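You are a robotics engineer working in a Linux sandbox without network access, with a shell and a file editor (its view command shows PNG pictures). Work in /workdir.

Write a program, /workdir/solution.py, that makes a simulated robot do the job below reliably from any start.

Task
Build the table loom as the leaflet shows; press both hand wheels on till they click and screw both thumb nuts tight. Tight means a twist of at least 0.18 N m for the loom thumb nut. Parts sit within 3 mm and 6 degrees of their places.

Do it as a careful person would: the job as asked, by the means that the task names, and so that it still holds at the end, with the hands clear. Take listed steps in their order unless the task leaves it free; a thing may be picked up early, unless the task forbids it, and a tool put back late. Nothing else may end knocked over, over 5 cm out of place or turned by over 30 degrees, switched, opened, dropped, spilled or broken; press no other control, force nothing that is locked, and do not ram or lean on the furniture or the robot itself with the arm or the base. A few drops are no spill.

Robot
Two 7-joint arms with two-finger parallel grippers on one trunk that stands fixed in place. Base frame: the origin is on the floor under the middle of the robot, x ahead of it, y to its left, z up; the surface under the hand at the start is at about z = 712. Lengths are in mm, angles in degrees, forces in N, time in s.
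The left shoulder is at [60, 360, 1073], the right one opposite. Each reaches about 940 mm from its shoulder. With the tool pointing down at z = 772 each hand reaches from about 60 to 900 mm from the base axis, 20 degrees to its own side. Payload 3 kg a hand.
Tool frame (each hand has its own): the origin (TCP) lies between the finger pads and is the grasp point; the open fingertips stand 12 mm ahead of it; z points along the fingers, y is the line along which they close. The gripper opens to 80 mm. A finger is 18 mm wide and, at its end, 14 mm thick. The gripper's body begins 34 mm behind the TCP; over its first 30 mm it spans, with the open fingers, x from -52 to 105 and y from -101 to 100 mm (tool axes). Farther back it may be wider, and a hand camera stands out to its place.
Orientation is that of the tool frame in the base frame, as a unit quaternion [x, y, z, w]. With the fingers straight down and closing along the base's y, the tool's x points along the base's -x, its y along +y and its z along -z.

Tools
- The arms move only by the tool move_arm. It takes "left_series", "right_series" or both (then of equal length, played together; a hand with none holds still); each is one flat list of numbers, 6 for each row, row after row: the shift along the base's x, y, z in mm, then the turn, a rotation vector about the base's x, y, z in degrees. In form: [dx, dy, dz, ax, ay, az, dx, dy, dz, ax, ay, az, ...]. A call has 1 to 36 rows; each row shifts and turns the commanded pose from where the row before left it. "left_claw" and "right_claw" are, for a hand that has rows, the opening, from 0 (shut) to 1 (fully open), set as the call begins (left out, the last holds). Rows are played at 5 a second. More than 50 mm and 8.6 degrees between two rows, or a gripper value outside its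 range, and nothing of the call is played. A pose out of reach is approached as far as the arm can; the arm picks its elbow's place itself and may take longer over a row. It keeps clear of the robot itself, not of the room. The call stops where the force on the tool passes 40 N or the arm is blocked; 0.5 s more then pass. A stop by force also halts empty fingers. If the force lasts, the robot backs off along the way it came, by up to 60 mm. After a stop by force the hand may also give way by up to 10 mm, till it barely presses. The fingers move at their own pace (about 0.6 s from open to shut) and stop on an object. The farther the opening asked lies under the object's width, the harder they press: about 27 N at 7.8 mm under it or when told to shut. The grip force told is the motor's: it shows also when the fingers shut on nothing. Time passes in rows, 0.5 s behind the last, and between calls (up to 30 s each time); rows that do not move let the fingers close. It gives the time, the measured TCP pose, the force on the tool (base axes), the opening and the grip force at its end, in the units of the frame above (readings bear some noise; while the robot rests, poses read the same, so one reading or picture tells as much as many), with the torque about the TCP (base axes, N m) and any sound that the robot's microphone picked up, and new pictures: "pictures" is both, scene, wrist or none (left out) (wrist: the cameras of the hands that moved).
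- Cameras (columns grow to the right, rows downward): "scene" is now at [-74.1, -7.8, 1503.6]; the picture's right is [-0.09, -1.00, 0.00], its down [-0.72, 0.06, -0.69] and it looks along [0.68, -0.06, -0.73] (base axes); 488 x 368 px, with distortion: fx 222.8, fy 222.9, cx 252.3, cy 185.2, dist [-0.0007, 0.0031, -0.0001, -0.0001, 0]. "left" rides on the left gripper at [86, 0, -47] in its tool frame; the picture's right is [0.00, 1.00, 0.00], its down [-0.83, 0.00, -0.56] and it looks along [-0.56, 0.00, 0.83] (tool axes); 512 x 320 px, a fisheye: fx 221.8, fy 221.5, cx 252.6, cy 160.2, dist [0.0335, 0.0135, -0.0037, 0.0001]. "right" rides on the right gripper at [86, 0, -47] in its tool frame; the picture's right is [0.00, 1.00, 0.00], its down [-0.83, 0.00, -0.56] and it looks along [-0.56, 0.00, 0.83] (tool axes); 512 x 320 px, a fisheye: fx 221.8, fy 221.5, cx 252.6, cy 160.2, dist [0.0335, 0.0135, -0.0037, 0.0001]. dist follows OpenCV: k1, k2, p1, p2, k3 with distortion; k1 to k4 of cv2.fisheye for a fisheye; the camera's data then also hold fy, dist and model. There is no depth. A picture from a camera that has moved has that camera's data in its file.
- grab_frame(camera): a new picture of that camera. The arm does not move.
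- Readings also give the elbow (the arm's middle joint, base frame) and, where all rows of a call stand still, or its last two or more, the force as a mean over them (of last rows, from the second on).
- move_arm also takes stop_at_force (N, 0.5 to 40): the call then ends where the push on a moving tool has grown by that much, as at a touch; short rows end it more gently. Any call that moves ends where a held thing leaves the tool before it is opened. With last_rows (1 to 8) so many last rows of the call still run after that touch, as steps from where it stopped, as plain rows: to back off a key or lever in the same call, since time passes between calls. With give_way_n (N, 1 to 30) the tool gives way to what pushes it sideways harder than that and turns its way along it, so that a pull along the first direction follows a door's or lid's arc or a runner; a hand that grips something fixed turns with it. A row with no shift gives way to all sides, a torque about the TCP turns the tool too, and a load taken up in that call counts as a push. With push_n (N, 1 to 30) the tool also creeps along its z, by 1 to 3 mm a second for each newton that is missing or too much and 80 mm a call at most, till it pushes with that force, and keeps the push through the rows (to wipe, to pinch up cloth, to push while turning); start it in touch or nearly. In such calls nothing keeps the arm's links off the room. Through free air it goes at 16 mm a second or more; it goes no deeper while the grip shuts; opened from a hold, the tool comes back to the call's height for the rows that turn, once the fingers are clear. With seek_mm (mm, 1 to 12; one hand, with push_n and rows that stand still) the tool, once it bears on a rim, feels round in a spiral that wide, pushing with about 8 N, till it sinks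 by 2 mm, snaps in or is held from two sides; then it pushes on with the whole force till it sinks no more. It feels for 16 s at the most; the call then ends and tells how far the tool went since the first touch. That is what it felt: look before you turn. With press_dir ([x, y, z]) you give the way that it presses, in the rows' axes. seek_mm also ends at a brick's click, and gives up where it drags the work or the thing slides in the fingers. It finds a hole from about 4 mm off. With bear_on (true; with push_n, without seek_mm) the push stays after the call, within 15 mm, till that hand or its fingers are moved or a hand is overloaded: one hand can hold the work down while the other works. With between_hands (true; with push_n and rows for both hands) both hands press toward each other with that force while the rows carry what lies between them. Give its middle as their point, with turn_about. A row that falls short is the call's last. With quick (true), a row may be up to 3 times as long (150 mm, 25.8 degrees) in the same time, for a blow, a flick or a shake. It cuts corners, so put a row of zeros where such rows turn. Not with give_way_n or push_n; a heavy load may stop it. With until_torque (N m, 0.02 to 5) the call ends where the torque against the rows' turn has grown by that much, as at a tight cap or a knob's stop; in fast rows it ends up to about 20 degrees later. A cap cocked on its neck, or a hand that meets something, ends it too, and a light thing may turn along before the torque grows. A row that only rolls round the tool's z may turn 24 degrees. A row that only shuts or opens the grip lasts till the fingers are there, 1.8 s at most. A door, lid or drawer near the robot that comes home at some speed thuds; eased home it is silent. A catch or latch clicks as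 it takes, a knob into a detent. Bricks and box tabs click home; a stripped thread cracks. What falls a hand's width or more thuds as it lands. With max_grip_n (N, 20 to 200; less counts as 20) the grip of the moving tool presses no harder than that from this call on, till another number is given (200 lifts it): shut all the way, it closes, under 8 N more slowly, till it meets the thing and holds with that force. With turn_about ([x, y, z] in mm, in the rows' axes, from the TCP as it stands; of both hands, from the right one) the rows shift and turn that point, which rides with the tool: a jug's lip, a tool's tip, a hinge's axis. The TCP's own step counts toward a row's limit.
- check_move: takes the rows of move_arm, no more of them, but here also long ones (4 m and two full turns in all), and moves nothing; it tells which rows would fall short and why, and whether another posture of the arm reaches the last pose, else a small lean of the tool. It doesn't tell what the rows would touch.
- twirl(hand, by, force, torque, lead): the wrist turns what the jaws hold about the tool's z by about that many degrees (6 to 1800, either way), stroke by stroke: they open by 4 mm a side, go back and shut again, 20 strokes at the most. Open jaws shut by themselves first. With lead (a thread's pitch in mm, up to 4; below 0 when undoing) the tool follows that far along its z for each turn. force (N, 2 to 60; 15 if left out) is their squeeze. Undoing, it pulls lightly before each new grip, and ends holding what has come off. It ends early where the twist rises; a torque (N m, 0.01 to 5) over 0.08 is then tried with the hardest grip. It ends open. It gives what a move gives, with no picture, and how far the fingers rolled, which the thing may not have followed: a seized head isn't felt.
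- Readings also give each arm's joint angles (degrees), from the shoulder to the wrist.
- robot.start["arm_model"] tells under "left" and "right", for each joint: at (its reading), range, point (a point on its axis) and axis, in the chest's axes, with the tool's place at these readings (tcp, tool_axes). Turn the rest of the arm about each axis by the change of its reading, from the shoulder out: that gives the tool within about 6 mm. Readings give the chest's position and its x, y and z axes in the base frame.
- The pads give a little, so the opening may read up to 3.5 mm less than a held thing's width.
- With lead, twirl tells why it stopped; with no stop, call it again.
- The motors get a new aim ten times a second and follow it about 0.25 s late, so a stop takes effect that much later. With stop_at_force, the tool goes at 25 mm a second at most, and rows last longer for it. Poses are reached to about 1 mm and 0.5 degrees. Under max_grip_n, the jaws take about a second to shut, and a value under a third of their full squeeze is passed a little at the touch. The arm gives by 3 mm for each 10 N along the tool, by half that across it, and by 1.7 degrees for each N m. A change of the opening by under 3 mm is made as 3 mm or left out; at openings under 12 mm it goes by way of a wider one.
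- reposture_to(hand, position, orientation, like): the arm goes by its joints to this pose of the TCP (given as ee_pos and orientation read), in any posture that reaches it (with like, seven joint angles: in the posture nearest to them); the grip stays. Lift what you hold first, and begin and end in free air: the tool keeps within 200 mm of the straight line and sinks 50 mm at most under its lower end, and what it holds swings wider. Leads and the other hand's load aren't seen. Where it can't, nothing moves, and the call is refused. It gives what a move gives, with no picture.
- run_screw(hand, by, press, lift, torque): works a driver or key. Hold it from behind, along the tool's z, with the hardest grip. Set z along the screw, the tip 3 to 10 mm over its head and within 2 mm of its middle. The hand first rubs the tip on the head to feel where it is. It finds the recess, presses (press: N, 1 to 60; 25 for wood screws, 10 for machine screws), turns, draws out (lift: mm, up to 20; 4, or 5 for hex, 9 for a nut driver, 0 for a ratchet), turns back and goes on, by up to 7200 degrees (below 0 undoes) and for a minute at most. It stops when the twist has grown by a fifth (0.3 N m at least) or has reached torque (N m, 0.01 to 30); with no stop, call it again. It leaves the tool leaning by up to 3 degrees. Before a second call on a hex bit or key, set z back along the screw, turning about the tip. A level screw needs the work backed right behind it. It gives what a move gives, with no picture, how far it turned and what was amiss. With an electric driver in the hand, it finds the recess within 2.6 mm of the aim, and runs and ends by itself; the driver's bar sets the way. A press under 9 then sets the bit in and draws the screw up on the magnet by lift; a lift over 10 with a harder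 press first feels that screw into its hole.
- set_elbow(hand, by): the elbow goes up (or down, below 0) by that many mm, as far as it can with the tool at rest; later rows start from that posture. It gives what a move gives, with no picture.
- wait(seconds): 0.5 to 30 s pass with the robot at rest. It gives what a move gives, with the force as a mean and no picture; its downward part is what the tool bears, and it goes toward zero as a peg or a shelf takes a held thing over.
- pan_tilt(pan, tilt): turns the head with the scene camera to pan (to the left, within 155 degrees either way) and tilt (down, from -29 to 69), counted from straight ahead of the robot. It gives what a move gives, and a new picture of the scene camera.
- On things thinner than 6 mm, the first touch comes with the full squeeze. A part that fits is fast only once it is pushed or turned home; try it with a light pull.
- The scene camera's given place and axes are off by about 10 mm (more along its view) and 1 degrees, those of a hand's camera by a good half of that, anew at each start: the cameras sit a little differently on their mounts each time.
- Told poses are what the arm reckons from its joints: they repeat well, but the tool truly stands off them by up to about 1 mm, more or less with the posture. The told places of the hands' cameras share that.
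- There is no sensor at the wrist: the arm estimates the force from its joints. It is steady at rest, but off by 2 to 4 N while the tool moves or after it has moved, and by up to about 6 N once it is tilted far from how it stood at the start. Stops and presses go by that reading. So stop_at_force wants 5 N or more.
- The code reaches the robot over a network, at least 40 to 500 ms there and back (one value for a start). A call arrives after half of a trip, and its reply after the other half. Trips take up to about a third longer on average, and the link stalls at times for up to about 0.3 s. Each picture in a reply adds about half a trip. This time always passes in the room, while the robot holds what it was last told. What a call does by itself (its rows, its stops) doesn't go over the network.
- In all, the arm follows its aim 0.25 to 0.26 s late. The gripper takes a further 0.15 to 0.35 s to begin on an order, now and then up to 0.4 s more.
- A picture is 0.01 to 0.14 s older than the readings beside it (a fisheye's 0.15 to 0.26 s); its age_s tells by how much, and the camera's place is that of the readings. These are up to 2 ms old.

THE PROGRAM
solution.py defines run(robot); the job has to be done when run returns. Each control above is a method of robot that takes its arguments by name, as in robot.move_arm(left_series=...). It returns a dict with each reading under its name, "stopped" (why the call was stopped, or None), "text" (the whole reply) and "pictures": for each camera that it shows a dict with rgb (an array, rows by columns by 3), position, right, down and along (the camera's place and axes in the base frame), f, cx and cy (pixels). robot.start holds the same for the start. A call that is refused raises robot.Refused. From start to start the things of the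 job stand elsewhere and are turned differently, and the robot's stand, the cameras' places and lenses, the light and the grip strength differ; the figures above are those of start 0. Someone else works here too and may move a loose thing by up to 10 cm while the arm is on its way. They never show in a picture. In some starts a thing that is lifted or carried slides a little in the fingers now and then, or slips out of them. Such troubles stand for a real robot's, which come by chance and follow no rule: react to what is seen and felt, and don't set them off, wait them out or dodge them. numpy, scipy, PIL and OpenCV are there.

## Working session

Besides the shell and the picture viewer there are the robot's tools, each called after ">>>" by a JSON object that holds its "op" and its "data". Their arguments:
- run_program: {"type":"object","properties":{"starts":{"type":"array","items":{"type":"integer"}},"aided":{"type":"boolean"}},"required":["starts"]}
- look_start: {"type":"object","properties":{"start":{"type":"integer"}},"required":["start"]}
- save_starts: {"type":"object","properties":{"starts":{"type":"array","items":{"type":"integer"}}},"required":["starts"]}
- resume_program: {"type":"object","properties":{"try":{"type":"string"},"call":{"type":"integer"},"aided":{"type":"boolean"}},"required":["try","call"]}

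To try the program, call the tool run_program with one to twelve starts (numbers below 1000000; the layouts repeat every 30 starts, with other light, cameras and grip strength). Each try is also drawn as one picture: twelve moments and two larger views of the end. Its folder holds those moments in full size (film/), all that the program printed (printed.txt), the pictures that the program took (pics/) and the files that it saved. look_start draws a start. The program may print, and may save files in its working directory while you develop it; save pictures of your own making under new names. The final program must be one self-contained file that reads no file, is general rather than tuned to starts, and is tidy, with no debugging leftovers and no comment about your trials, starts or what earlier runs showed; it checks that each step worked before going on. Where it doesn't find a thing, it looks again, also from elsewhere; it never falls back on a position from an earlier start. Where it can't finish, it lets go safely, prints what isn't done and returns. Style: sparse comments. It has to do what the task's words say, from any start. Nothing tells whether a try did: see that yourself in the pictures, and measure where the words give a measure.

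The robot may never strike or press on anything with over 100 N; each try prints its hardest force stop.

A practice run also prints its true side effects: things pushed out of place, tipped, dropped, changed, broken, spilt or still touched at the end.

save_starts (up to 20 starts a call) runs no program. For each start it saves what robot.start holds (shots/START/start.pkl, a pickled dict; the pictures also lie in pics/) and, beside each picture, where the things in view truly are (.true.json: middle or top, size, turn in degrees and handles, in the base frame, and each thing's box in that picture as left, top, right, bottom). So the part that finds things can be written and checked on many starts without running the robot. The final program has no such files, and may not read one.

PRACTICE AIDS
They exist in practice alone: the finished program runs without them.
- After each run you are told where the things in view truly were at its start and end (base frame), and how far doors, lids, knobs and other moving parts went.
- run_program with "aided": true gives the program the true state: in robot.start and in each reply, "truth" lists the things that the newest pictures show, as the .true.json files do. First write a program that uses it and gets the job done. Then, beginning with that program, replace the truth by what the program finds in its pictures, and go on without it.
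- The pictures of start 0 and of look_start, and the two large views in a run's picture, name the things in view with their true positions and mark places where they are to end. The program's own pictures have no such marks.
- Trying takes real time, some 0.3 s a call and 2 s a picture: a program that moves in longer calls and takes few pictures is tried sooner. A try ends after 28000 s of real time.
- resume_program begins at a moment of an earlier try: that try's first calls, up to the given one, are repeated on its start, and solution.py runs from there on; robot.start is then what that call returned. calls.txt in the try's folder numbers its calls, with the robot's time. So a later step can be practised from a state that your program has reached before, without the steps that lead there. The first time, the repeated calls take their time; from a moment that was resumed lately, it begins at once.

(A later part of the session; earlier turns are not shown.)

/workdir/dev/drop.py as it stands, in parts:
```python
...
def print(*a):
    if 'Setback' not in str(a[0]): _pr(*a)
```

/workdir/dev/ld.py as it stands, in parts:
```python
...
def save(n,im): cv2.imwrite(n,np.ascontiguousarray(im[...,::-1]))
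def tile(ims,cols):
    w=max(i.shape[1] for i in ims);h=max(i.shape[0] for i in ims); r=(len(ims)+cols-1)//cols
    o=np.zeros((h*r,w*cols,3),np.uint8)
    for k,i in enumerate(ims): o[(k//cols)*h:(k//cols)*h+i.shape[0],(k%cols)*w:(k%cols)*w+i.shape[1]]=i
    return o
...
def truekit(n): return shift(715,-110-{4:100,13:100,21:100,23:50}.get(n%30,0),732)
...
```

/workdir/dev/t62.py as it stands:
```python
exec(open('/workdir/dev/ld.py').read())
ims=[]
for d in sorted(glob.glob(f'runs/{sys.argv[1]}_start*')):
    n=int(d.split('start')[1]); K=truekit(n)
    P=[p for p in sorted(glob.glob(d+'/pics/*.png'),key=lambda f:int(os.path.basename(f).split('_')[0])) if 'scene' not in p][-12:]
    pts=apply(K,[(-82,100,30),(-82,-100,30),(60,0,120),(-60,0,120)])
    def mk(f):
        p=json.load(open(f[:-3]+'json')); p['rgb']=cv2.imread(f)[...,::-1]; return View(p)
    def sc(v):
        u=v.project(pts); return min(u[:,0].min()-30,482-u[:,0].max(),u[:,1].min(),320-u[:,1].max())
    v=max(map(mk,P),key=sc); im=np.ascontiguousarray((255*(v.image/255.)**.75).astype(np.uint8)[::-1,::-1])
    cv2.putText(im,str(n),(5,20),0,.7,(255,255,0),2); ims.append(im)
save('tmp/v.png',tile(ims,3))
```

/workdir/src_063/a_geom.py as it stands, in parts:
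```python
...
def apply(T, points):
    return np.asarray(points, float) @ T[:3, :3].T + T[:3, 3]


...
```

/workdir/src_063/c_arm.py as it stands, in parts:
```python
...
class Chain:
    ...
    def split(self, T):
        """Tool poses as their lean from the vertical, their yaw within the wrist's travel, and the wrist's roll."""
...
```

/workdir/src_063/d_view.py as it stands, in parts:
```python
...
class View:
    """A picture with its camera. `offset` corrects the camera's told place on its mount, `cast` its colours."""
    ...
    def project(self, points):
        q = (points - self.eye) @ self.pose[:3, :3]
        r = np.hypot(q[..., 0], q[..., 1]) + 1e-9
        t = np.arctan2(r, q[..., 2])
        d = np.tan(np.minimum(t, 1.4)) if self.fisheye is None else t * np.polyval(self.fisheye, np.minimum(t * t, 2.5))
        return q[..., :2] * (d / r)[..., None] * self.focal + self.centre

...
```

View /workdir/runs/063_start293/film.png

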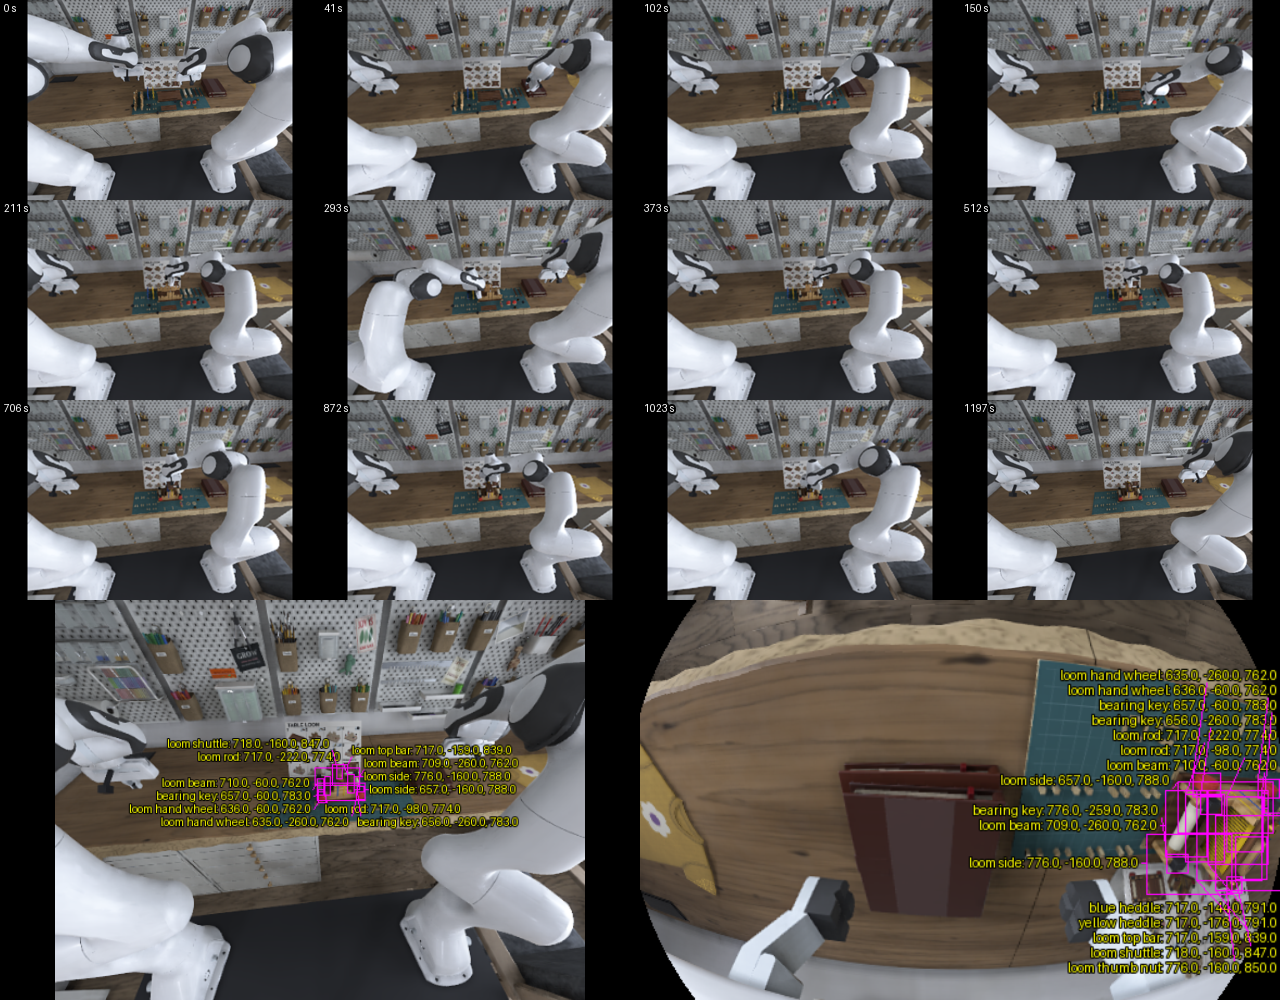

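```bash
cd /workdir && export OMP_NUM_THREADS=1 OPENBLAS_NUM_THREADS=1; python3 dev/t62.py 063; cp tmp/v.png tmp/v063.png; tail -15 runs/063_start293/printed.txt; echo ----; tail -15 runs/063_start287/printed.txt; ls runs/063_start293/pics | grep png | sort -n | tail -14; cat dev/t65.py
```

```text
The far nut bore 0.29 N m after 6.00 turns.
The near nut bore 0.27 N m after 6.01 turns.
The loom is built.
----
The far nut bore 0.34 N m after 6.00 turns.
The near nut bore 0.38 N m after 5.99 turns.
The loom is built.
593_right.png
600_right.png
602_right.png
607_right.png
609_right.png
686_right.png
689_right.png
697_right.png
699_right.png
708_right.png
712_right.png
716_right.png
720_right.png
722_right.png
# python3 dev/t65.py RUN_startS from to [step] : pictures between two calls
exec(open('/workdir/dev/ld.py').read())
d=sys.argv[1]
P=[p for p in sorted(glob.glob(f'runs/{d}/pics/*.png'),key=lambda f:int(os.path.basename(f).split('_')[0])) if 'scene' not in p and not os.path.basename(p).startswith('000')]
C=[(int(l.split()[0]),float(l.split()[1])) for l in open(f'runs/{d}/calls.txt') if 'grab_frame' in l]
if len(sys.argv)==2: print(' '.join(f'{c}{os.path.basename(p).split("_")[1][0]}' for p,(c,t) in zip(P,C))); sys.exit()
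N=[int(x) for x in sys.argv[2:]]; ims=[]
for p,(c,t) in zip(P,C):
    if c in N:
        im=np.ascontiguousarray((255*(cv2.imread(p)[::-1,::-1,::-1]/255.)**.75).astype(np.uint8)); cv2.putText(im,f'{c} {t:.0f}s',(5,20),0,.6,(255,255,0),2); ims.append(im)
save('tmp/v.png',tile(ims,3))
```

View /workdir/tmp/v063.png

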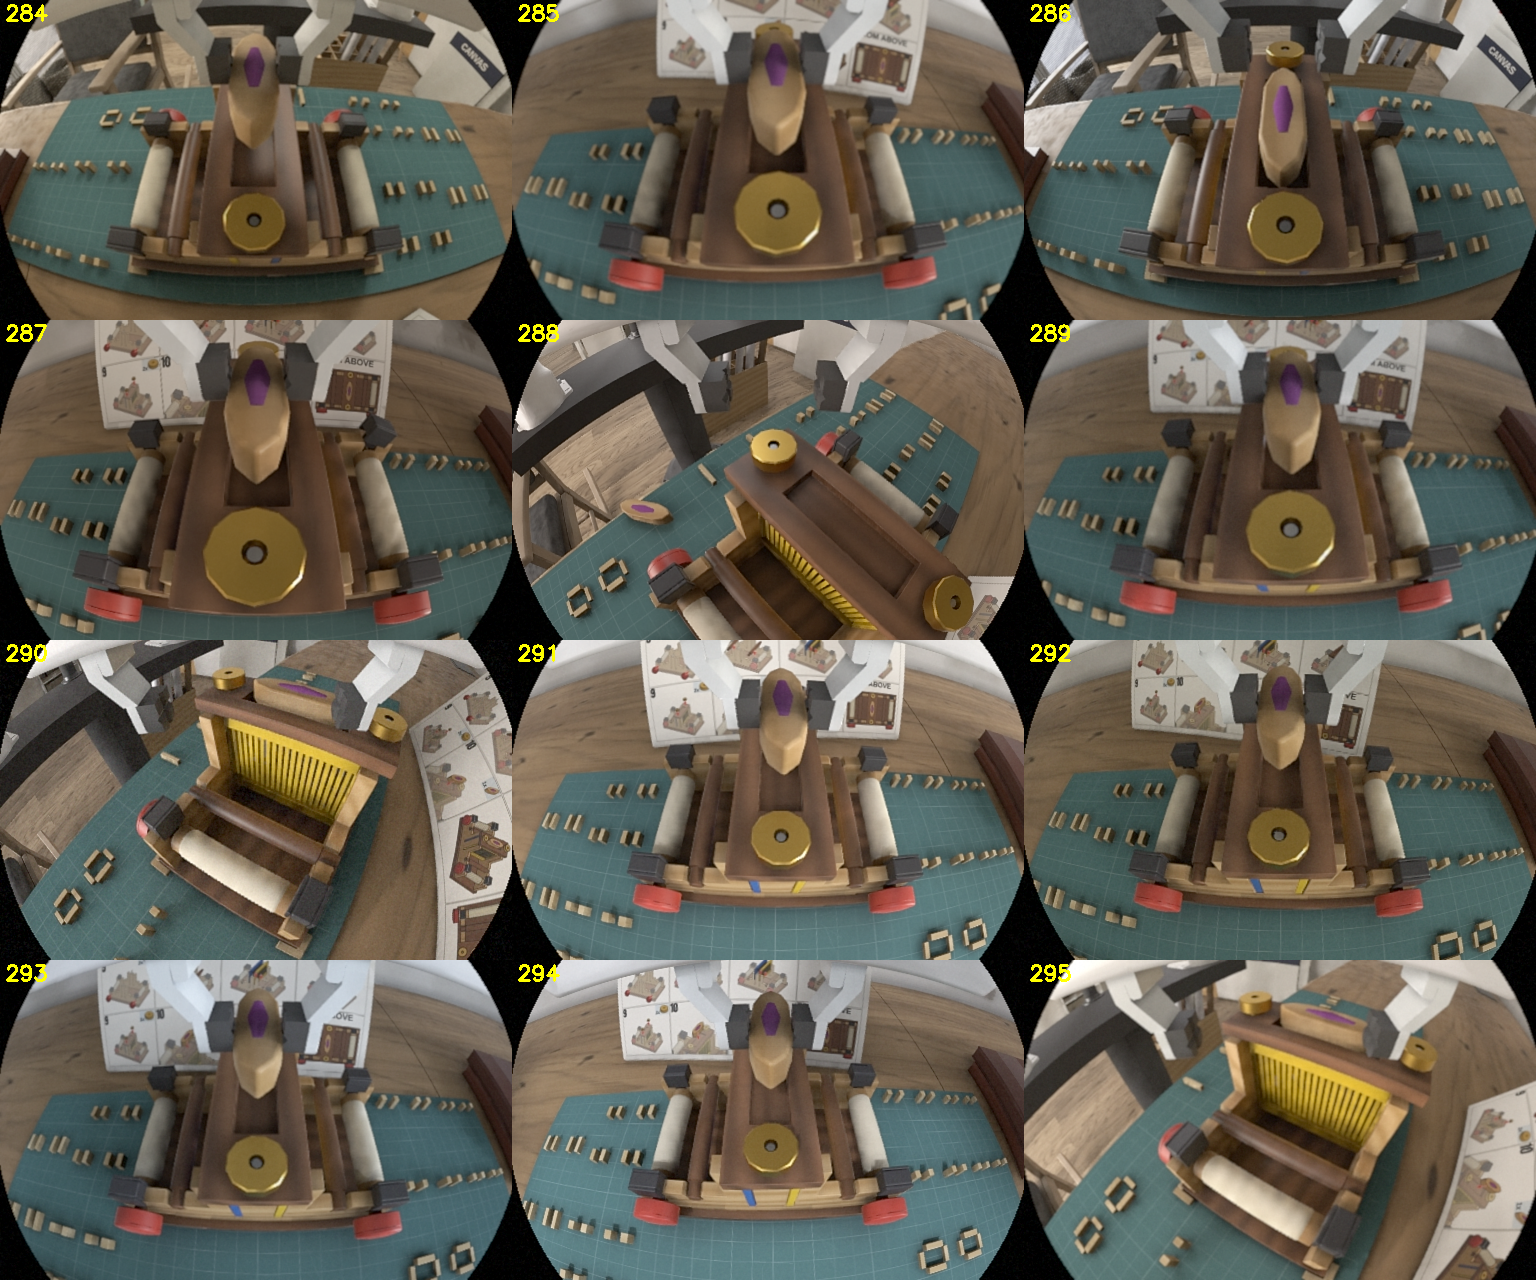

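```bash
cd /workdir && export OMP_NUM_THREADS=1 OPENBLAS_NUM_THREADS=1; grep -n "def shows_seated" -A48 src/i_build.py; python3 dev/t65.py 063_start287; python3 dev/t65.py 063_start293; cat runs/063_start285/printed.txt; grep -n -i "stop" runs/063_start285/calls.txt | grep -v stop_at_force | head; head -5 runs/063_start285/calls.txt | cut -c1-250
```

```text
205:    def shows_seated(self, seat, views):
206-        """Whether the views show the seat's part in its place, and where they show it."""
207-        thing, others = seat.part, self.scene.screens(seat.part)
208-        frame, play = shift(thing.middle) @ turn(rotvec(self.scene.kit)), np.array([1 + 2 * (thing.kind == "wheel"), 0.7, 0.7])
209-        (_, mark), (seen, rival) = (track(views, thing, others, k * np.r_[play, np.full(3, 30 / thing.shape.radius)], 800, frame)
210-                                    for k in (1, 4))
211-        miss = step(thing.pose, seen.pose)
212-        close = rival < mark + 0.12 or norm(miss[:3] / play) < 3 and norm(miss[3:]) < 4
213-        # From one side alone, a cocked key may look much like a seated one.
214-        doubt = 0.3 * (thing.kind == "key" and len(views) == 1)
215-        return mark > least_mark(thing) + doubt and close, seen.pose
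216-
217-    def check_seat(self, seat, views):
218-        """Makes sure that the seat's part is in its place, from more sides if in doubt."""
219-        thing = seat.part
220-        thing.pose = min((self.scene.kit @ seat.pose @ T for T in seat.turns), key=lambda T: norm(step(T, thing.pose)))
221-        for k in range(3):
222-            if k == len(views):
223-                views.append(self.look_at(thing, views, thing.shape.radius + np.array([100, 130, 170])))
224-            seated, pose = self.shows_seated(seat, views)
225-            if seated:
226-                return
227-        seat.done = False
228-        if not seat.fast or thing.kind == "wheel" and self.link.pops:
229-            seat.part, seat.fast, thing.pose, thing.sure = None, False, pose, False
230-        raise Trouble(f"the {thing.kind} does not sit right")
231-
232-    def carry(self, thing, seats, aside=False):
233-        if not thing.sure:
234-            self.inspect(thing)
235-        move = self.scene.plan(thing, seats, aside)
236-        thing.setbacks += 1
237-        if not move:
238-            thing.sure = False
239-            self.slide_heddles(thing)
240-            raise Trouble(f"no way to take the {thing.kind}")
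241-        arm, seat = move.arm, move.seat
242-        self.grasp(thing, move)
243-        self.lift(arm)
244-        thing.setbacks, clicks = 0, self.link.clicks
245-        if move.handover and not arm.slid:
246-            arm, thing.origin = self.hand_over(arm, *move.handover), self.scene.kit @ move.goal
247-        if arm.slid or not seat:
248-            return self.set_down(arm, self.scene.resting_place(arm) if arm.slid else move.goal)
249-        if not self.put(arm, move.goal, seat.entry):
250-            arm.slid = True
251-            raise Trouble(f"the {thing.kind} does not go in")
252-        self.let_go(arm, unit(self.scene.kit[:3, :3] @ seat.entry))
253-        view = self.look(arm, thing.middle)
3l 5l 7l 9l 11l 13l 15l 17l 20r 22r 24r 26r 28r 30r 32r 34r 36r 38r 40r 42r 45l 53l 55l 65l 69r 77r 79r 88r 92r 100r 102r 107r 111r 118r 120r 125r 129r 131r 134l 141l 143l 148l 151l 153l 156r 164r 166r 171r 174l 176l 178l 186l 188l 193l 197r 205r 207r 212r 216r 224r 226r 231r 259r 267r 269r 274r 303r 309r 316r 324r 326r 330r 334r 342r 344r 346r 351r 354l 362l 364l 375l 379r 387r 389r 400r 404r 411r 413r 418r 422r 429r 431r 437r 439r 513r 516r 518r 521l 528l 530l 536l 539r 614r 617r 619r 621r 629r 631r 640r 644r 648r 652r 654r
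3l 5l 7l 9l 11l 13l 15l 17l 20r 22r 24r 26r 28r 30r 32r 34r 36r 38r 40r 48r 50r 57l 61l 65r 67r 70r 78r 80r 90r 94r 102r 104r 113r 117r 125r 127r 131r 135r 142r 144r 148r 152l 159l 161l 166l 169l 171l 174r 182r 184r 189r 193r 195r 197r 205r 207r 211r 214r 222r 224r 229r 233r 241r 243r 248r 276r 284r 286r 291r 319r 325r 332r 340r 342r 344r 346r 351r 355r 363r 365r 371r 375r 383r 385r 395r 398r 406r 408r 419r 423r 430r 432r 437r 441r 443r 445r 452r 454r 459r 461r 535r 538r 540r 542r 549r 551r 556r 558r 631r 634r 642r 644r 653r 657r 661r 665r 667r
The far nut bore 0.36 N m after 5.93 turns.
The near nut bore 0.48 N m after 6.00 turns.
The loom is built.
1 3.3 s move_arm
2 5.2 s move_arm
3 5.5 s grab_frame
4 9.1 s move_arm
5 9.3 s grab_frame
```

```bash
cd /workdir && export OMP_NUM_THREADS=1 OPENBLAS_NUM_THREADS=1; cat > dev/t70.py <<'EOF'
exec(open('/workdir/dev/ld.py').read())
ims=[]
for n,(kx,ky) in ((293,(60,100)),(287,(60,-100))):
    d=f'runs/063_start{n}'; K=truekit(n)
    P=[p for p in sorted(glob.glob(d+'/pics/*.png'),key=lambda f:int(os.path.basename(f).split('_')[0])) if 'scene' not in p][-14:]
    row=[]
    for f in P:
        p=json.load(open(f[:-3]+'json')); p['rgb']=cv2.imread(f)[...,::-1]; v=View(p)
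        u=v.project(apply(K,[(kx,ky,71)]))[0]
        if 40<u[0]<472 and 40<u[1]<280:
            x,y=int(u[0]),int(u[1])
            im=cv2.resize((255*(v.image[y-40:y+40,x-40:x+40]/255.)**.65).astype(np.uint8)[::-1,::-1],None,fx=3.2,fy=3.2,interpolation=cv2.INTER_CUBIC)
            im=np.ascontiguousarray(im); cv2.putText(im,f'{n} {os.path.basename(f)[:3]}',(5,20),0,.6,(255,255,0),2); row.append(im)
    row=row[-6:]
    ims+=row+[np.zeros_like(row[0])]*(6-len(row))
save('tmp/v.png',tile(ims,6))
EOF
python3 dev/t70.py
```

```text
(no output)
```

View /workdir/tmp/v.png

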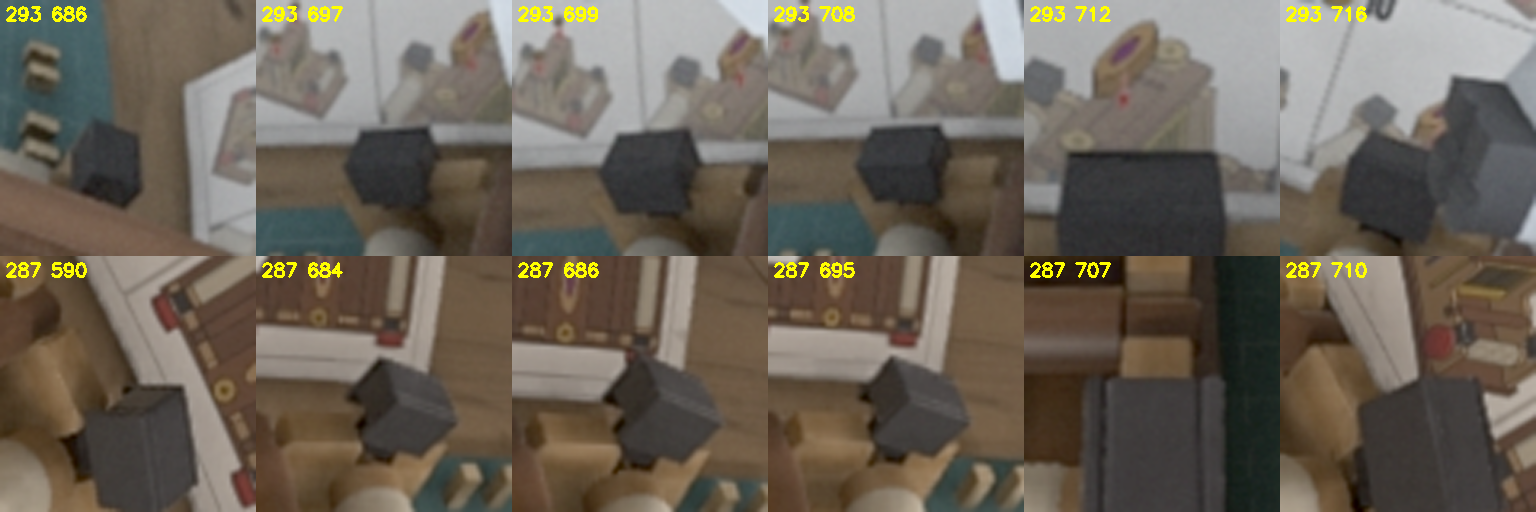

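```bash
cd /workdir && export OMP_NUM_THREADS=1 OPENBLAS_NUM_THREADS=1; sed -n 150,204p src/i_build.py; sed -n 253,420p src/i_build.py; cat dev/fake.py dev/fk.py
```

```text
            for _ in range(3):
                if exact and not self.fits(arm, goal):
                    return False
                self.glide(arm, scene.kit @ before @ arm.hold, pace=10, rest=1)
                steady = self.gauge(arm, near)
                if norm(step(arm.aim, scene.kit @ before @ arm.hold)) < 2 and (steady or not exact):
                    break
            self.glide(arm, scene.kit @ shift(aside) @ before @ arm.hold)
            start, aim = arm.aim, scene.kit @ shift(aside) @ goal
            touched = exact and kind in HOOKS and self.hook(arm, aim, end)
            caught = exact and kind in HEDDLES and (touched or self.thread(arm, aim, end))
            if not caught and self.lower(arm, aim, scene.kit[:3, :3] @ entry, exact):
                return True
            arm.feel(start, 5, 25)
            # A heddle that has caught turns between the fingers, which its end-on view does not show.
            arm.slid |= kind in HEDDLES
            self.askew |= exact
        return False

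    def let_go(self, arm, way):
        thing, arm.load = arm.load, None
        thing.pose, thing.handled, thing.sure = arm.pose @ inv(arm.hold), thing.handled + 1, not arm.slid
        arm.grip(arm.width + RELEASE)
        arm.go(shift(32 * way) @ arm.aim, pace=10, rest=1)

    def set_down(self, arm, goal):
        """Puts the load on the mat or back into its holder, if need be on whatever it meets there."""
        thing = arm.load
        if not self.put(arm, goal, (15 if thing.kind in LOOSE else 25) * Z, exact=False):
            arm.slid = True
            self.descend(arm, shift(0, 0, -40) @ arm.aim)
        self.let_go(arm, Z)
        thing.pose, thing.sure = self.scene.kit @ goal, thing.sure and np.abs(goal[2, :3]).max() > 0.999

    def hand_over(self, giver, pose, hold, width):
        """Passes the load to the other hand, and gives that hand."""
        thing, taker, back = giver.load, next(arm for arm in self.arms if arm is not giver), shift(0, 0, -40)
        self.travel(giver, pose @ giver.hold)
        self.gauge(giver, pose[:3, 3])
        held = thing.at(giver.pose @ inv(giver.hold))
        self.travel(taker, held.pose @ hold @ back @ back, width + 12, alone=False)
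        self.glide(taker, held.pose @ hold @ back, pace=15, rest=1)
        held, mark = track([taker.snap()], held, fingers(giver.pose, giver.width), (1.5, 1.5, 1.5, 1, 1, 1))
        self.glide(taker, held.pose @ hold @ back)
        taken = mark > GLIMPSED and not taker.feel(held.pose @ hold) and abs(taker.grip(0) - width) < 4
        loser = giver if taken else taker
        loser.grip(loser.width + 12)
        loser.go(loser.aim @ back @ back, pace=15)
        if not taken:
            giver.slid = True
            raise Trouble(f"the other hand missed the {thing.kind}")
        giver.load, taker.load, taker.gripped, taker.slid = None, thing, taker.width, True
        taker.hold = taker.first_hold = hold
        return taker

        view = self.look(arm, thing.middle)
        seat.part, seat.clicks = thing, clicks
        self.confirm(seat, view)

    def confirm(self, seat, *views):
        self.check_seat(seat, list(views))
        seat.done = seat.kind not in ("wheel", "nut")

    def spare(self, kind):
        seated = [s.part for s in self.scene.seats]
        return [t for t in self.scene.parts if t.kind == kind and t not in seated]

    def free_seats(self, kind):
        return [s for s in self.scene.seats if s.kind == kind and not s.part]

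    def clear_way(self):
        """Sets aside the loose things that the rising loom would shut in."""
        scene = self.scene
        for thing in [t for kind in LOOSE for t in self.spare(kind) if not t.handled and t.setbacks < 4]:
            x, y, _ = apply(inv(scene.kit), thing.middle)
            if x > -150 and abs(y) < 230:
                if not thing.sure:
                    self.inspect(thing)
                seats = self.free_seats(thing.kind)
                if x > 0 and scene.pickups(thing)[0].min() > 5:
                    self.slide_heddles(thing)
                if scene.pickups(thing, seats[0])[0].min() > scene.pickups(thing)[0].min() + 1.5:
                    self.carry(thing, seats, aside=True)

    def slide_heddles(self, thing):
        """Draws the heddles forward into the next holder, if that opens the way to the thing."""
        scene = self.scene
        goals = {t: shift(-58, y, MAT_Z) @ turn(Z, yaw)
                 for kind, y, yaw in (("blue heddle", 225, 0), ("yellow heddle", 167.5, 3)) for t in self.spare(kind)}
        rests = [t.pose for t in goals]
        for t, goal in goals.items():
            t.pose = scene.kit @ goal
        cost, lanes = scene.pickups(thing)[0].min(), [t.boxes for t in goals]
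        for t, pose in zip(goals, rests):
            t.pose = pose
        blockers = [t for kind in LOOSE for t in self.spare(kind) if any(t.boxes.gaps(lane).min() < 6 for lane in lanes)]
        if cost >= scene.pickups(thing)[0].min() - 1 or any(np.isinf(scene.pickups(t)[0].min()) for t in blockers):
            return
        for t in blockers:
            self.carry(t, self.free_seats(t.kind), aside=True)
        for t, goal in goals.items():
            if norm(step(t.pose, scene.kit @ goal)) > 8:
                self.slide(t, goal)

    def slide(self, heddle, goal):
        scene = self.scene
        holds = np.array([tool((42, 0, 83), yaw, lean) for yaw in (0, 180) for lean in SLIGHT])
        cost = sum(scene.strain(pose @ holds, 25.0, scene.obstacles(heddle)) for pose in (heddle.pose, scene.kit @ goal))
        k, j = np.unravel_index(cost.argmin(), cost.shape)
        if np.isfinite(cost[k, j]):
            arm = self.arms[k]
            self.grasp(heddle, Move(cost[k, j], arm, holds[j], holds[j], 9.4, 25.0, goal))
            arm.feel(scene.kit @ goal @ arm.hold)
            self.check_load(arm)
            self.let_go(arm, Z)

    def straighten(self):
        """Sets the sides upright in their slots by shutting the fingers on their studs."""
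        scene, self.askew = self.scene, False
        for seat in [s for s in scene.seats[:2] if s.part and self.free_seats("bar")]:
            poses = np.array([tool((seat.pose[0, 3], 0, 118), yaw, lean) for yaw in (90, -90) for lean in SLIGHT])
            cost = scene.strain(scene.kit @ poses, 70.0, scene.obstacles(seat.part))
            k, j = np.unravel_index(cost.argmin(), cost.shape)
            if np.isfinite(cost[k, j]):
                arm = self.arms[k]
                self.travel(arm, shift(0, 0, 35) @ scene.kit @ poses[j], 70)
                self.look(arm, apply(scene.kit, poses[j, :3, 3]))
                if self.seize(arm, scene.kit @ poses[j], 3, 9):
                    arm.grip(30)
                    arm.go(shift(0, 0, 35) @ arm.aim, pace=15)

    def press(self, seat):
        """Pushes a wheel along its stub till it clicks, while the other hand holds the loom."""
        scene, clicks, width = self.scene, seat.clicks, self.scene.handles()[1]
        for holder, hold, presser, touch in scene.press_postures(seat.part)[:1]:
            way = scene.kit[:3, 0]
            self.travel(holder, shift(0, 0, 60) @ hold, min(width + 48, 80))
            if not self.seize(holder, hold, width - 3, width + 3):
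                raise Trouble("no hold on the loom")
            try:
                holder.go(shift(0, 0, -4) @ hold, pace=1)
                self.travel(presser, shift(-22 * way) @ touch, 0, alone=False)
                presser.go(shift(-5 * way) @ touch, pace=6)
                rest = presser.force
                for depth in np.arange(-3.5, 24, 1.5):
                    stopped = presser.go(shift(depth * way) @ touch)
                    beyond = step(touch, presser.pose)[:3] @ way
                    if stopped or self.link.clicks > clicks or (rest - presser.force) @ way > 33 or beyond > 12:
                        break
                presser.go(shift(-22 * way) @ touch, pace=5)
            finally:
                holder.go(hold, pace=1)
                holder.grip(width + 18)
                holder.go(shift(0, 0, 60) @ hold, pace=15)
            attempt(self.travel, presser, presser.home, None, False)
            scene.failures += [(presser, touch)] * (self.link.clicks == clicks)
        if self.link.clicks == clicks:
            self.check_seat(seat, [])
            if not seat.fast:
                raise Trouble("the wheel does not click")
        seat.done, seat.fast, self.askew = True, True, not self.free_seats("wheel")

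    def screw(self, arm, seat, start):
        """Turns a nut stroke by stroke, at the end in small steps, until it bears the twist."""
        deg, torques = 0, []
        for _ in range(20):
            arm.go(start @ turn(Z, deg))
            torques.append(arm.torque)
            free = seat.turned < FREE_TURNING
            width = arm.grip(0, max_grip_n=20 if free else 36)
            if not 20 < width < 28:
                return
            seat.fast, seat.turned = True, seat.turned - deg
            for deg in [*range(deg + 12, STROKE, 12)] * (not free) + [STROKE]:
                stopped = arm.go(start @ shift(0, 0, PITCH * deg / 360) @ turn(Z, deg), until_torque=0.5)
                torques.append(arm.torque)
                width, slipped = min(width, arm.width), arm.width > width + 0.55
                hard = stopped or slipped or min(torques[-2:]) - np.median(torques[-12:]) > TWIST
                if hard:
                    break
            # The reading wanders while the arm moves, but its fall at letting go is true.
            # To ride up a rib, the pads have to pass a peak of well over the twist.
            arm.grip(34)
            seat.turned, twist, borne = seat.turned + deg, torques[-1] - arm.torque, max(torques[-2:]) - arm.torque
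            if hard and not free and borne > TIGHT and twist > (TWIST / 2 if slipped else TWIST):
                seat.done = True
                return print(f"The {seat} bore {borne:.2f} N m after {seat.turned / 360:.2f} turns.")
            # The next grip comes just past the middle between two ribs: short of it, it would jerk the nut loose.
            deg = (deg + (3 if width < BETWEEN_RIBS + 0.3 * free else 18)) % RIB_SPACING

    def tighten(self, seat):
        scene, nut = self.scene, seat.part
        poses = np.array([tool((*seat.pose[:2, 3], NUT_HOME + 10), yaw) for yaw in range(180, -180, -15)])
        cost = scene.strain(scene.kit @ poses, 38.0, scene.obstacles(nut))
        cost += [np.abs(arm.chain.split(scene.kit @ poses)[2] + 45) / 30 for arm in self.arms]
        cost = np.max([np.roll(cost, -k, 1) for k in range(STROKE // 15 + 1)], 0)
        k, j = np.unravel_index(cost.argmin(), cost.shape)
        arm = self.arms[k]
        self.travel(arm, shift(0, 0, 30) @ scene.kit @ poses[j] @ turn(Z, STROKE / 2), 38)
        seen, mark = track([self.look(arm, nut.middle)], nut, scene.screens(nut), (1.5, 1.5, 1.5, 1, 1, 0))
        if mark > SEEN:
            start = shift((seen.middle - nut.middle) * (1, 1, 0)) @ scene.kit @ poses[j]
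            arm.go(shift(0, 0, 20) @ start, pace=10)
            if self.descend(arm, start):
                self.screw(arm, seat, start)
            arm.grip(38, max_grip_n=200)
            arm.go(shift(0, 0, 35) @ arm.aim, pace=10, rest=1)
        seat.pose[2, 3] = NUT_HOME if seat.done else max(NUT_HOME, NUT_START - PITCH * seat.turned / 360)
        self.check_seat(seat, [self.look(arm, nut.middle)])
        if not seat.done:
            raise Trouble("the nut does not get tight")

    def review(self):
        """Makes sure that nothing has been shaken out; the keys go first in a jolt, and a wheel comes off with a pop."""
        kinds = ["key"] + ["wheel"] * self.link.pops + ["beam", "rod"] * self.shaken
        for seat, thing in [(s, s.part) for s in self.scene.seats if s.kind in kinds]:
            attempt(self.check_seat, seat, [])
            if not seat.part:
                self.shaken = True
                attempt(self.inspect, thing)
        wheels = [s for s in self.scene.seats if s.kind == "wheel" and s.done]
        for seat in wheels * (self.link.clicks - self.link.pops < len(wheels)):
            seat.done, seat.clicks = False, self.link.clicks
# python3 dev/fake.py RUN_startS call ndone : state for resuming a run of the final build, the first ndone seats filled
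exec(open('/workdir/dev/ld.py').read())
d,n,nd=sys.argv[1],int(sys.argv[2]),int(sys.argv[3]); start=int(d.split('start')[1])
M=shift(EYE); M[:3,:3]=Rotation.from_matrix(np.array([[0,1,0],[-.83,0,-.56],[-.56,0,.83]]).T).as_matrix()
P=[p for p in sorted(glob.glob(f'runs/{d}/pics/*.png'),key=lambda f:int(os.path.basename(f).split('_')[0])) if 'scene' not in p and not os.path.basename(p).startswith('000')][:16]
sc=Scene(truekit(start),mkarms(start%30)); views=[]
for a in sc.arms:
    own=[]
    for f in [p for p in P if a.name in p]:
        p=json.load(open(f[:-3]+'json')); p['rgb']=cv2.imread(f)[...,::-1]; v=View(p); v.fingers=fingers(v.told@inv(M),80); own.append(v)
    a.cast=colour_cast(own)
    for v in own: v.cast=a.cast
    a.offset,kit,s=calibrate(own,[t.at(inv(sc.kit)@t.pose) for t in [sc.mat,sc.base]+sc.standing()],sc.kit); sc.move_kit(kit@inv(sc.kit)); views+=own; print(len(own),s,kit[:3,3])
sc.room[0].pose=sc.kit; sc.room[1:]=bystanders(views,sc.kit,sc.standing())
for kind,c in (('key',4),('nut',2),('shuttle',1)):
    F=[identify(kind,s,sorted(views,key=lambda v:norm(v.eye-s))[:3],sc.kit,sc.screens())[0] for _,s in spots(kind,views,sc.kit,sc.standing())[:c+1]]
    for m,t in sorted(F,key=lambda f:-f[0])[:c]: t.sure=False; sc.parts.append(t)
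sh=Looks(views,sc).share.ravel(); i=np.nonzero(sh>2e-6)[0].astype(np.int32); pickle.dump((i,sh[i].astype(np.float32)),open(f'tmp/share_{d}.pkl','wb'))
used=[]
for k,s in enumerate(sc.seats[:nd]):
    if s.kind=='nut': s.pose[2,3]=NUT_HOME
    s.part=next(t for t in sc.parts if t.kind==s.kind and t not in used); used.append(s.part); s.part.pose=sc.kit@s.pose; s.done=k<len(sc.seats)-1
S=dict(kit=sc.kit,parts=[(t.kind,t.pose,t.sure,t.handled) for t in sc.parts],room=[(t.kind,t.pose,t.shape.pieces) for t in sc.room],
    seats=[(sc.parts.index(x.part) if x.part else None,x.done,x.pose.copy()) for x in sc.seats],lost=[],arms=[(a.offset,a.cast,None,None,a.pose,80) for a in sc.arms])
pickle.dump(([],{n:S}),open(f'runs/{d}/snaps.pkl','wb'))
exec(open('/workdir/dev/ld.py').read())
class Faked:
    def __init__(s,d):
        s.d=d; s.start=int(d.split('start')[1])
        P=[p for p in sorted(glob.glob(f'runs/{d}/pics/*.png'),key=lambda f:int(os.path.basename(f).split('_')[0])) if 'scene' not in p and not os.path.basename(p).startswith('000')]
        C=[int(l.split()[0]) for l in open(f'runs/{d}/calls.txt') if 'grab_frame' in l]; s.P=dict(zip(C,P))
        S=pickle.load(open(f'runs/{d}/snaps.pkl','rb'))[1]; s.S={-1:dict(state=S[list(S)[0]],arm='left')}
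        s.sc=Run.scene(s,-1)
    def view(s,n):
        M=shift(EYE); M[:3,:3]=Rotation.from_matrix(np.array([[0,1,0],[-.83,0,-.56],[-.56,0,.83]]).T).as_matrix()
        f=s.P[n]; a=s.sc.arms['right' in f]; p=json.load(open(f[:-3]+'json')); p['rgb']=cv2.imread(f)[...,::-1]
        v=View(p,a.offset,a.cast); v.fingers=fingers(v.told@inv(M),80); v.n=n; return v
    def trim(s,V):
        sc=s.sc; loom=[sc.base]+[x.part for x in sc.seats if x.part and x.kind in('side','bar')]
        for sp in ((4,4,1,0,0,1),(1.5,1.5,.7,0,0,.3)):
            f=Fit(V,loom,[t for t in sc.screens() if t not in loom],sc.kit,sp); sc.move_kit(f.move)
        return f.support
```

```bash
cd /workdir && export OMP_NUM_THREADS=1 OPENBLAS_NUM_THREADS=1; cat > dev/t71.py <<'EOF'
exec(open('/workdir/dev/ld.py').read())
n,(kx,ky)=287,(60,-100)
d=f'runs/063_start{n}'; K=truekit(n)
P=[p for p in sorted(glob.glob(d+'/pics/*.png'),key=lambda f:int(os.path.basename(f).split('_')[0])) if 'scene' not in p and not os.path.basename(p).startswith('000')]
C=[int(l.split()[0]) for l in open(f'{d}/calls.txt') if 'grab_frame' in l]
ims=[]
for f,c in zip(P,C):
    if c<165: continue
    p=json.load(open(f[:-3]+'json')); p['rgb']=cv2.imread(f)[...,::-1]; v=View(p)
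    u=v.project(apply(K,[(kx,ky,71)]))[0]
    if 40<u[0]<472 and 40<u[1]<280:
        x,y=int(u[0]),int(u[1])
        im=cv2.resize((255*(v.image[y-40:y+40,x-40:x+40]/255.)**.65).astype(np.uint8)[::-1,::-1],None,fx=2,fy=2,interpolation=cv2.INTER_CUBIC)
        im=np.ascontiguousarray(im); cv2.putText(im,f'{c}',(5,20),0,.6,(255,255,0),2); ims.append(im)
save('tmp/v.png',tile(ims,9))
EOF
python3 dev/t71.py
```

```text
(no output)
```

View /workdir/tmp/v.png

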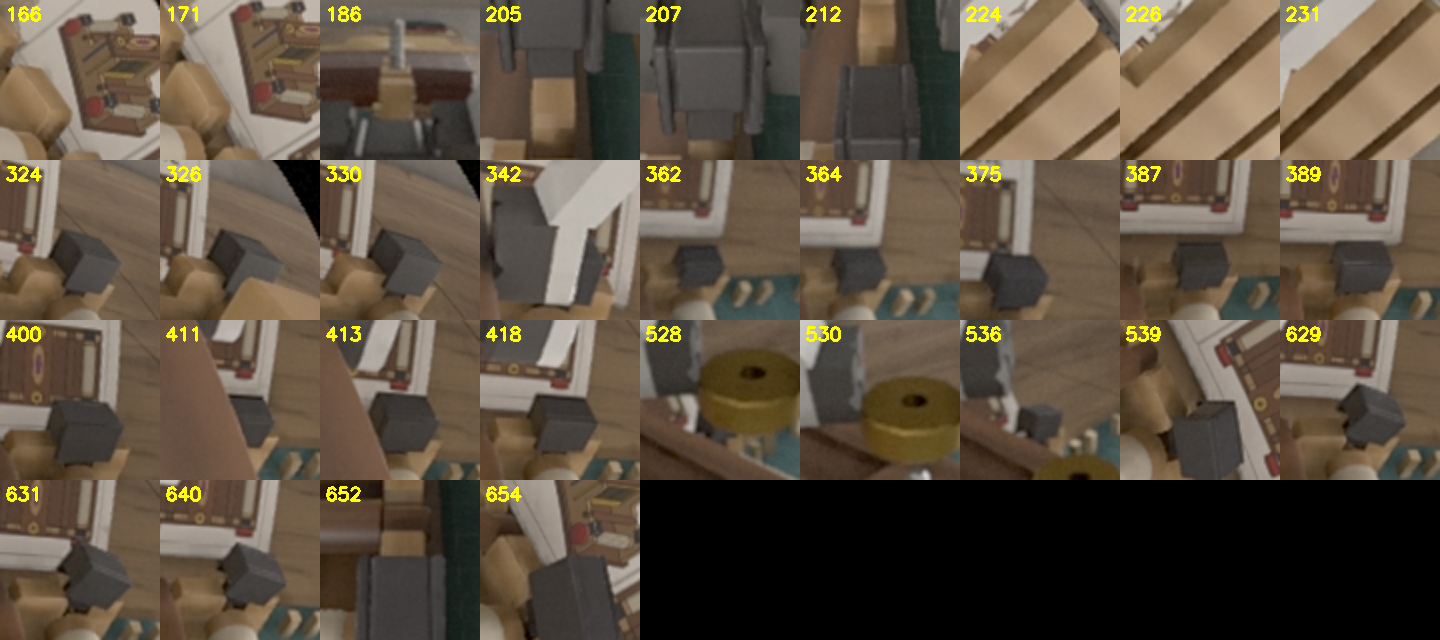

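```bash
cd /workdir && export OMP_NUM_THREADS=1 OPENBLAS_NUM_THREADS=1; nproc; grep -n "def look_at" -A28 src/*.py | cut -d- -f3- ; grep -n "def least_mark" -A8 src/*.py; grep -n "def viewpoint" -A32 src/*.py | cut -d- -f3-; grep -n "^def track" -A16 src/*.py| cut -d- -f3-; sed -n 420,520p src/i_build.py; for n in 284 285 286 287 288 289 290 291 292 293 294 295; do echo $n $(python3 - <<EOF
print([int(l.split()[0]) for l in open('runs/063_start$n/calls.txt') if 'grab_frame' in l][-14:])
EOF
); done
```

```text
1
src/h_look.py:132:    def look_at(self, thing, taken, distances):
        for arm, pose in self.scene.viewpoints(thing, taken, distances)[:1]:
            self.travel(arm, pose, 80)
            return self.look(arm, thing.middle)
        raise Trouble(f"no view of the {thing.kind}")

    def overview(self, arm):
        views, obstacles = [], self.scene.obstacles()
        for x, y, yaw, tilt, distance in OVERVIEW:
            wish = self.scene.kit @ facing((x, arm.side * y, 0), arm.side * yaw, tilt, distance)
            back = unit((arm.chain.point[0] - wish[:3, 3]) * (1, 1, 0))
            poses = np.array([shift(d * back + h * Z) @ wish for h in range(0, 101, 20) for d in range(0, 200, 20)])
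            for pose in poses[(arm.chain.solve(poses)[1] > 5) & (clearance(HAND, poses, obstacles, 80) > ROOM)][:1]:
                self.travel(arm, pose, 80)
                views.append(arm.snap())
        return views

    def find_kit(self):
        views = [View(picture) for picture in self.link.state["pictures"].values()]
        for pan in (0, -40, 40, None):
            kit, score = find_mat(views, TABLE_HEIGHT)
            if score > 0.3:
                return kit
            if pan is not None:
                views.append(View(self.link.call("pan_tilt", pan=pan, tilt=45)["pictures"]["scene"]))
        raise Trouble("the mat with the loom's parts is not in sight")

    def survey(self):
        scene, views = self.scene, []
src/i_build.py:12:def least_mark(thing):
src/i_build.py-13-    """Wooden parts stand out less against the wooden loom."""
src/i_build.py-14-    return GLIMPSED if "wood" in COLOURS.get(thing.kind, ("wood",)) else 0.8
src/i_build.py-15-
src/i_build.py-16-
src/i_build.py-17-class Builder(Observer):
src/i_build.py-18-    def descend(self, arm, goal):
src/i_build.py-19-        """Lowers the open hand by feel; gives whether the way was free."""
src/i_build.py-20-        for pace in (5, 3, 3):
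src/g_plan.py:329:    def viewpoints(self, thing, taken, distances):
        """Arms and tool poses for a look at the thing from a new side, the best first."""
        choices = list(itertools.product(range(-180, 180, 30), (8, 30, 50), distances))
        poses = np.array([facing(thing.middle, *c) for c in choices])
        cost = self.strain(poses, 80.0, self.obstacles(), 12)
        probes = thing.middle + np.vstack([np.eye(3), -np.eye(3)[:2]]) * min(thing.shape.radius * 0.6, 12)
        screens = [t for t in self.screens(thing) if norm(t.middle - thing.middle) < t.shape.radius + 150]
        for j in np.nonzero(np.isfinite(cost).any(0))[0]:
            eye = apply(poses[j], EYE)
            hidden = np.any([t.hides(eye, probes, 0) for t in screens] + [np.zeros(5, bool)], 0).mean()
            new = min([angle(eye - thing.middle, view.eye - thing.middle) for view in taken] + [55])
            cost[:, j] += 5 * hidden - new / 16 + choices[j][2] / 70
            cost[:, j] += [norm(step(arm.aim, poses[j]) * (1, 1, 1, 3, 3, 3)) / 700 for arm in self.arms]
        order = np.dstack(np.unravel_index(np.argsort(cost, None), cost.shape))[0]
        return [(self.arms[k], poses[j]) for k, j in order if np.isfinite(cost[k, j])]

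    def handles(self):
        """The part by which a hand holds the loom still, its width and the tool poses for that."""
        for bar in [s.part for s in self.seats if s.kind == "bar" and s.part]:
            holds, widths, _ = GRASPS["bar"]
            return bar, 52, bar.pose @ holds[widths == 52]
        return self.seats[1].part, 12, self.kit @ [tool((60, 0, 93), yaw, lean) for yaw in (90, -90) for lean in SLIGHT]

    def press_postures(self, wheel):
        """Ways for one hand to hold the loom while the other's fingertips touch the wheel."""
        handle, width, holds = self.handles()
        face = apply(inv(self.kit), wheel.middle) - 8 * X
        presses = self.kit @ [touching(face, X, turn(X, roll) @ turn(Y, -lean) @ tool((0, 0, 0), yaw))
                              for roll, lean, yaw in itertools.product(range(-45, 46, 15), (15, 30, 45), ROUND)]
        hold_cost = self.strain(holds, width + 18, self.obstacles(handle))
        press_cost = self.strain(shift(-6 * self.kit[:3, 0]) @ presses, 0.0, self.obstacles(), 4.5)
        press_cost -= (leaning(presses) / 55) ** 2
        ways = []
src/f_find.py:53:def track(views, thing, others, spread, tries=400, frame=None):
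    """The thing as the views show it near its present pose, and a mark for the match (about 0 to 2)."""
    fit = Fit(views, [thing], others, shift(thing.middle) if frame is None else frame, spread, tries)
    thing, mark = thing.at(fit.move @ thing.pose), fit.support + fit.score
    for view in views if thing.kind == "shuttle" else []:
        face = np.sign(thing.pose[:3, 2] @ (view.eye - thing.middle))
        yarn = sample(view.mask("purple"), view.project(apply(thing.pose, 8 * face * Z))[None, None]).item()
        mark += (0.4 * face * yarn - 0.3) / len(views)
    return thing, mark


def settled(thing, kit):
    """The thing laid flat on the ground, if it nearly lies so."""
    ups = [s * up for up, _ in RESTS[thing.kind] if np.abs(up).max() == 1 for s in (1, -1)]
    up = thing.pose[:3, :3] @ min(ups, key=lambda up: angle(up, thing.pose[2, :3]))
    pose = shift(thing.middle) @ swing(up, Z) @ shift(-thing.middle) @ thing.pose
    corners = apply(inv(kit) @ pose, thing.shape.corners)
            seat.done, seat.clicks = False, self.link.clicks

    def advance(self, seat):
        scene = self.scene
        while scene.lost:
            thing = scene.lost.pop()
            self.search(thing.kind, thing)
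        if seat.turned > 4 * FREE_TURNING:
            raise Trouble("the nut spins freely")
        if seat.part:
            return {"wheel": self.press, "nut": self.tighten}.get(seat.kind, self.confirm)(seat)
        if seat.kind == "side":
            self.clear_way()
        if self.askew:
            self.straighten()
        if not self.spare(seat.kind):
            self.search(seat.kind)
        thing = min(self.spare(seat.kind), key=lambda t: (t.setbacks // 2, abs(apply(inv(scene.kit), t.middle)[1] - 290)))
        self.carry(thing, self.free_seats(seat.kind) if seat.kind == "key" else [seat])

    def free_hands(self):
        for arm in self.arms:
            if arm.load:
                self.set_down(arm, self.scene.resting_place(arm))

    def withdraw(self):
        self.free_hands()
        for arm in self.arms:
            self.travel(arm, arm.home, alone=False)

    def undone(self):
        return [seat for seat in self.scene.seats if not seat.done]

    def build(self):
        if not (attempt(self.survey) or attempt(self.survey)):
            return
        fewest, idle = len(self.undone()), 0
        while self.undone() and idle < PATIENCE and self.vain_searches < SEARCHES:
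            if attempt(self.free_hands):
                attempt(self.advance, self.undone()[0])
            if not self.undone():
                self.review()
            idle = 0 if len(self.undone()) < fewest else idle + 1
            fewest = min(fewest, len(self.undone()))
        any(attempt(self.withdraw) for _ in range(3))


def run(robot):
    builder = Builder(robot)
    builder.build()
    undone = ", ".join(map(str, builder.undone()))
    print(f"Not done: {undone}." if undone else "The loom is built.")
284 [545, 547, 551, 553, 624, 627, 635, 637, 647, 650, 654, 658, 662, 664]
285 [543, 548, 550, 624, 627, 631, 635, 643, 645, 654, 658, 662, 666, 668]
286 [568, 572, 574, 647, 650, 652, 654, 661, 663, 673, 676, 680, 684, 688]
287 [530, 536, 539, 614, 617, 619, 621, 629, 631, 640, 644, 648, 652, 654]
288 [527, 532, 534, 606, 609, 613, 617, 625, 627, 637, 641, 645, 649, 651]
289 [672, 676, 678, 753, 756, 758, 760, 768, 770, 779, 783, 787, 791, 793]
290 [735, 739, 742, 748, 750, 755, 757, 760, 764, 768, 772, 774, 778, 782]
291 [529, 534, 540, 545, 547, 622, 625, 633, 635, 645, 648, 650, 654, 656]
292 [611, 617, 619, 624, 626, 698, 701, 709, 711, 721, 725, 729, 733, 735]
293 [542, 549, 551, 556, 558, 631, 634, 642, 644, 653, 657, 661, 665, 667]
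294 [644, 651, 653, 657, 659, 732, 735, 743, 745, 755, 759, 763, 767, 769]
295 [704, 708, 711, 717, 719, 724, 726, 729, 733, 737, 741, 743, 747, 751]
```

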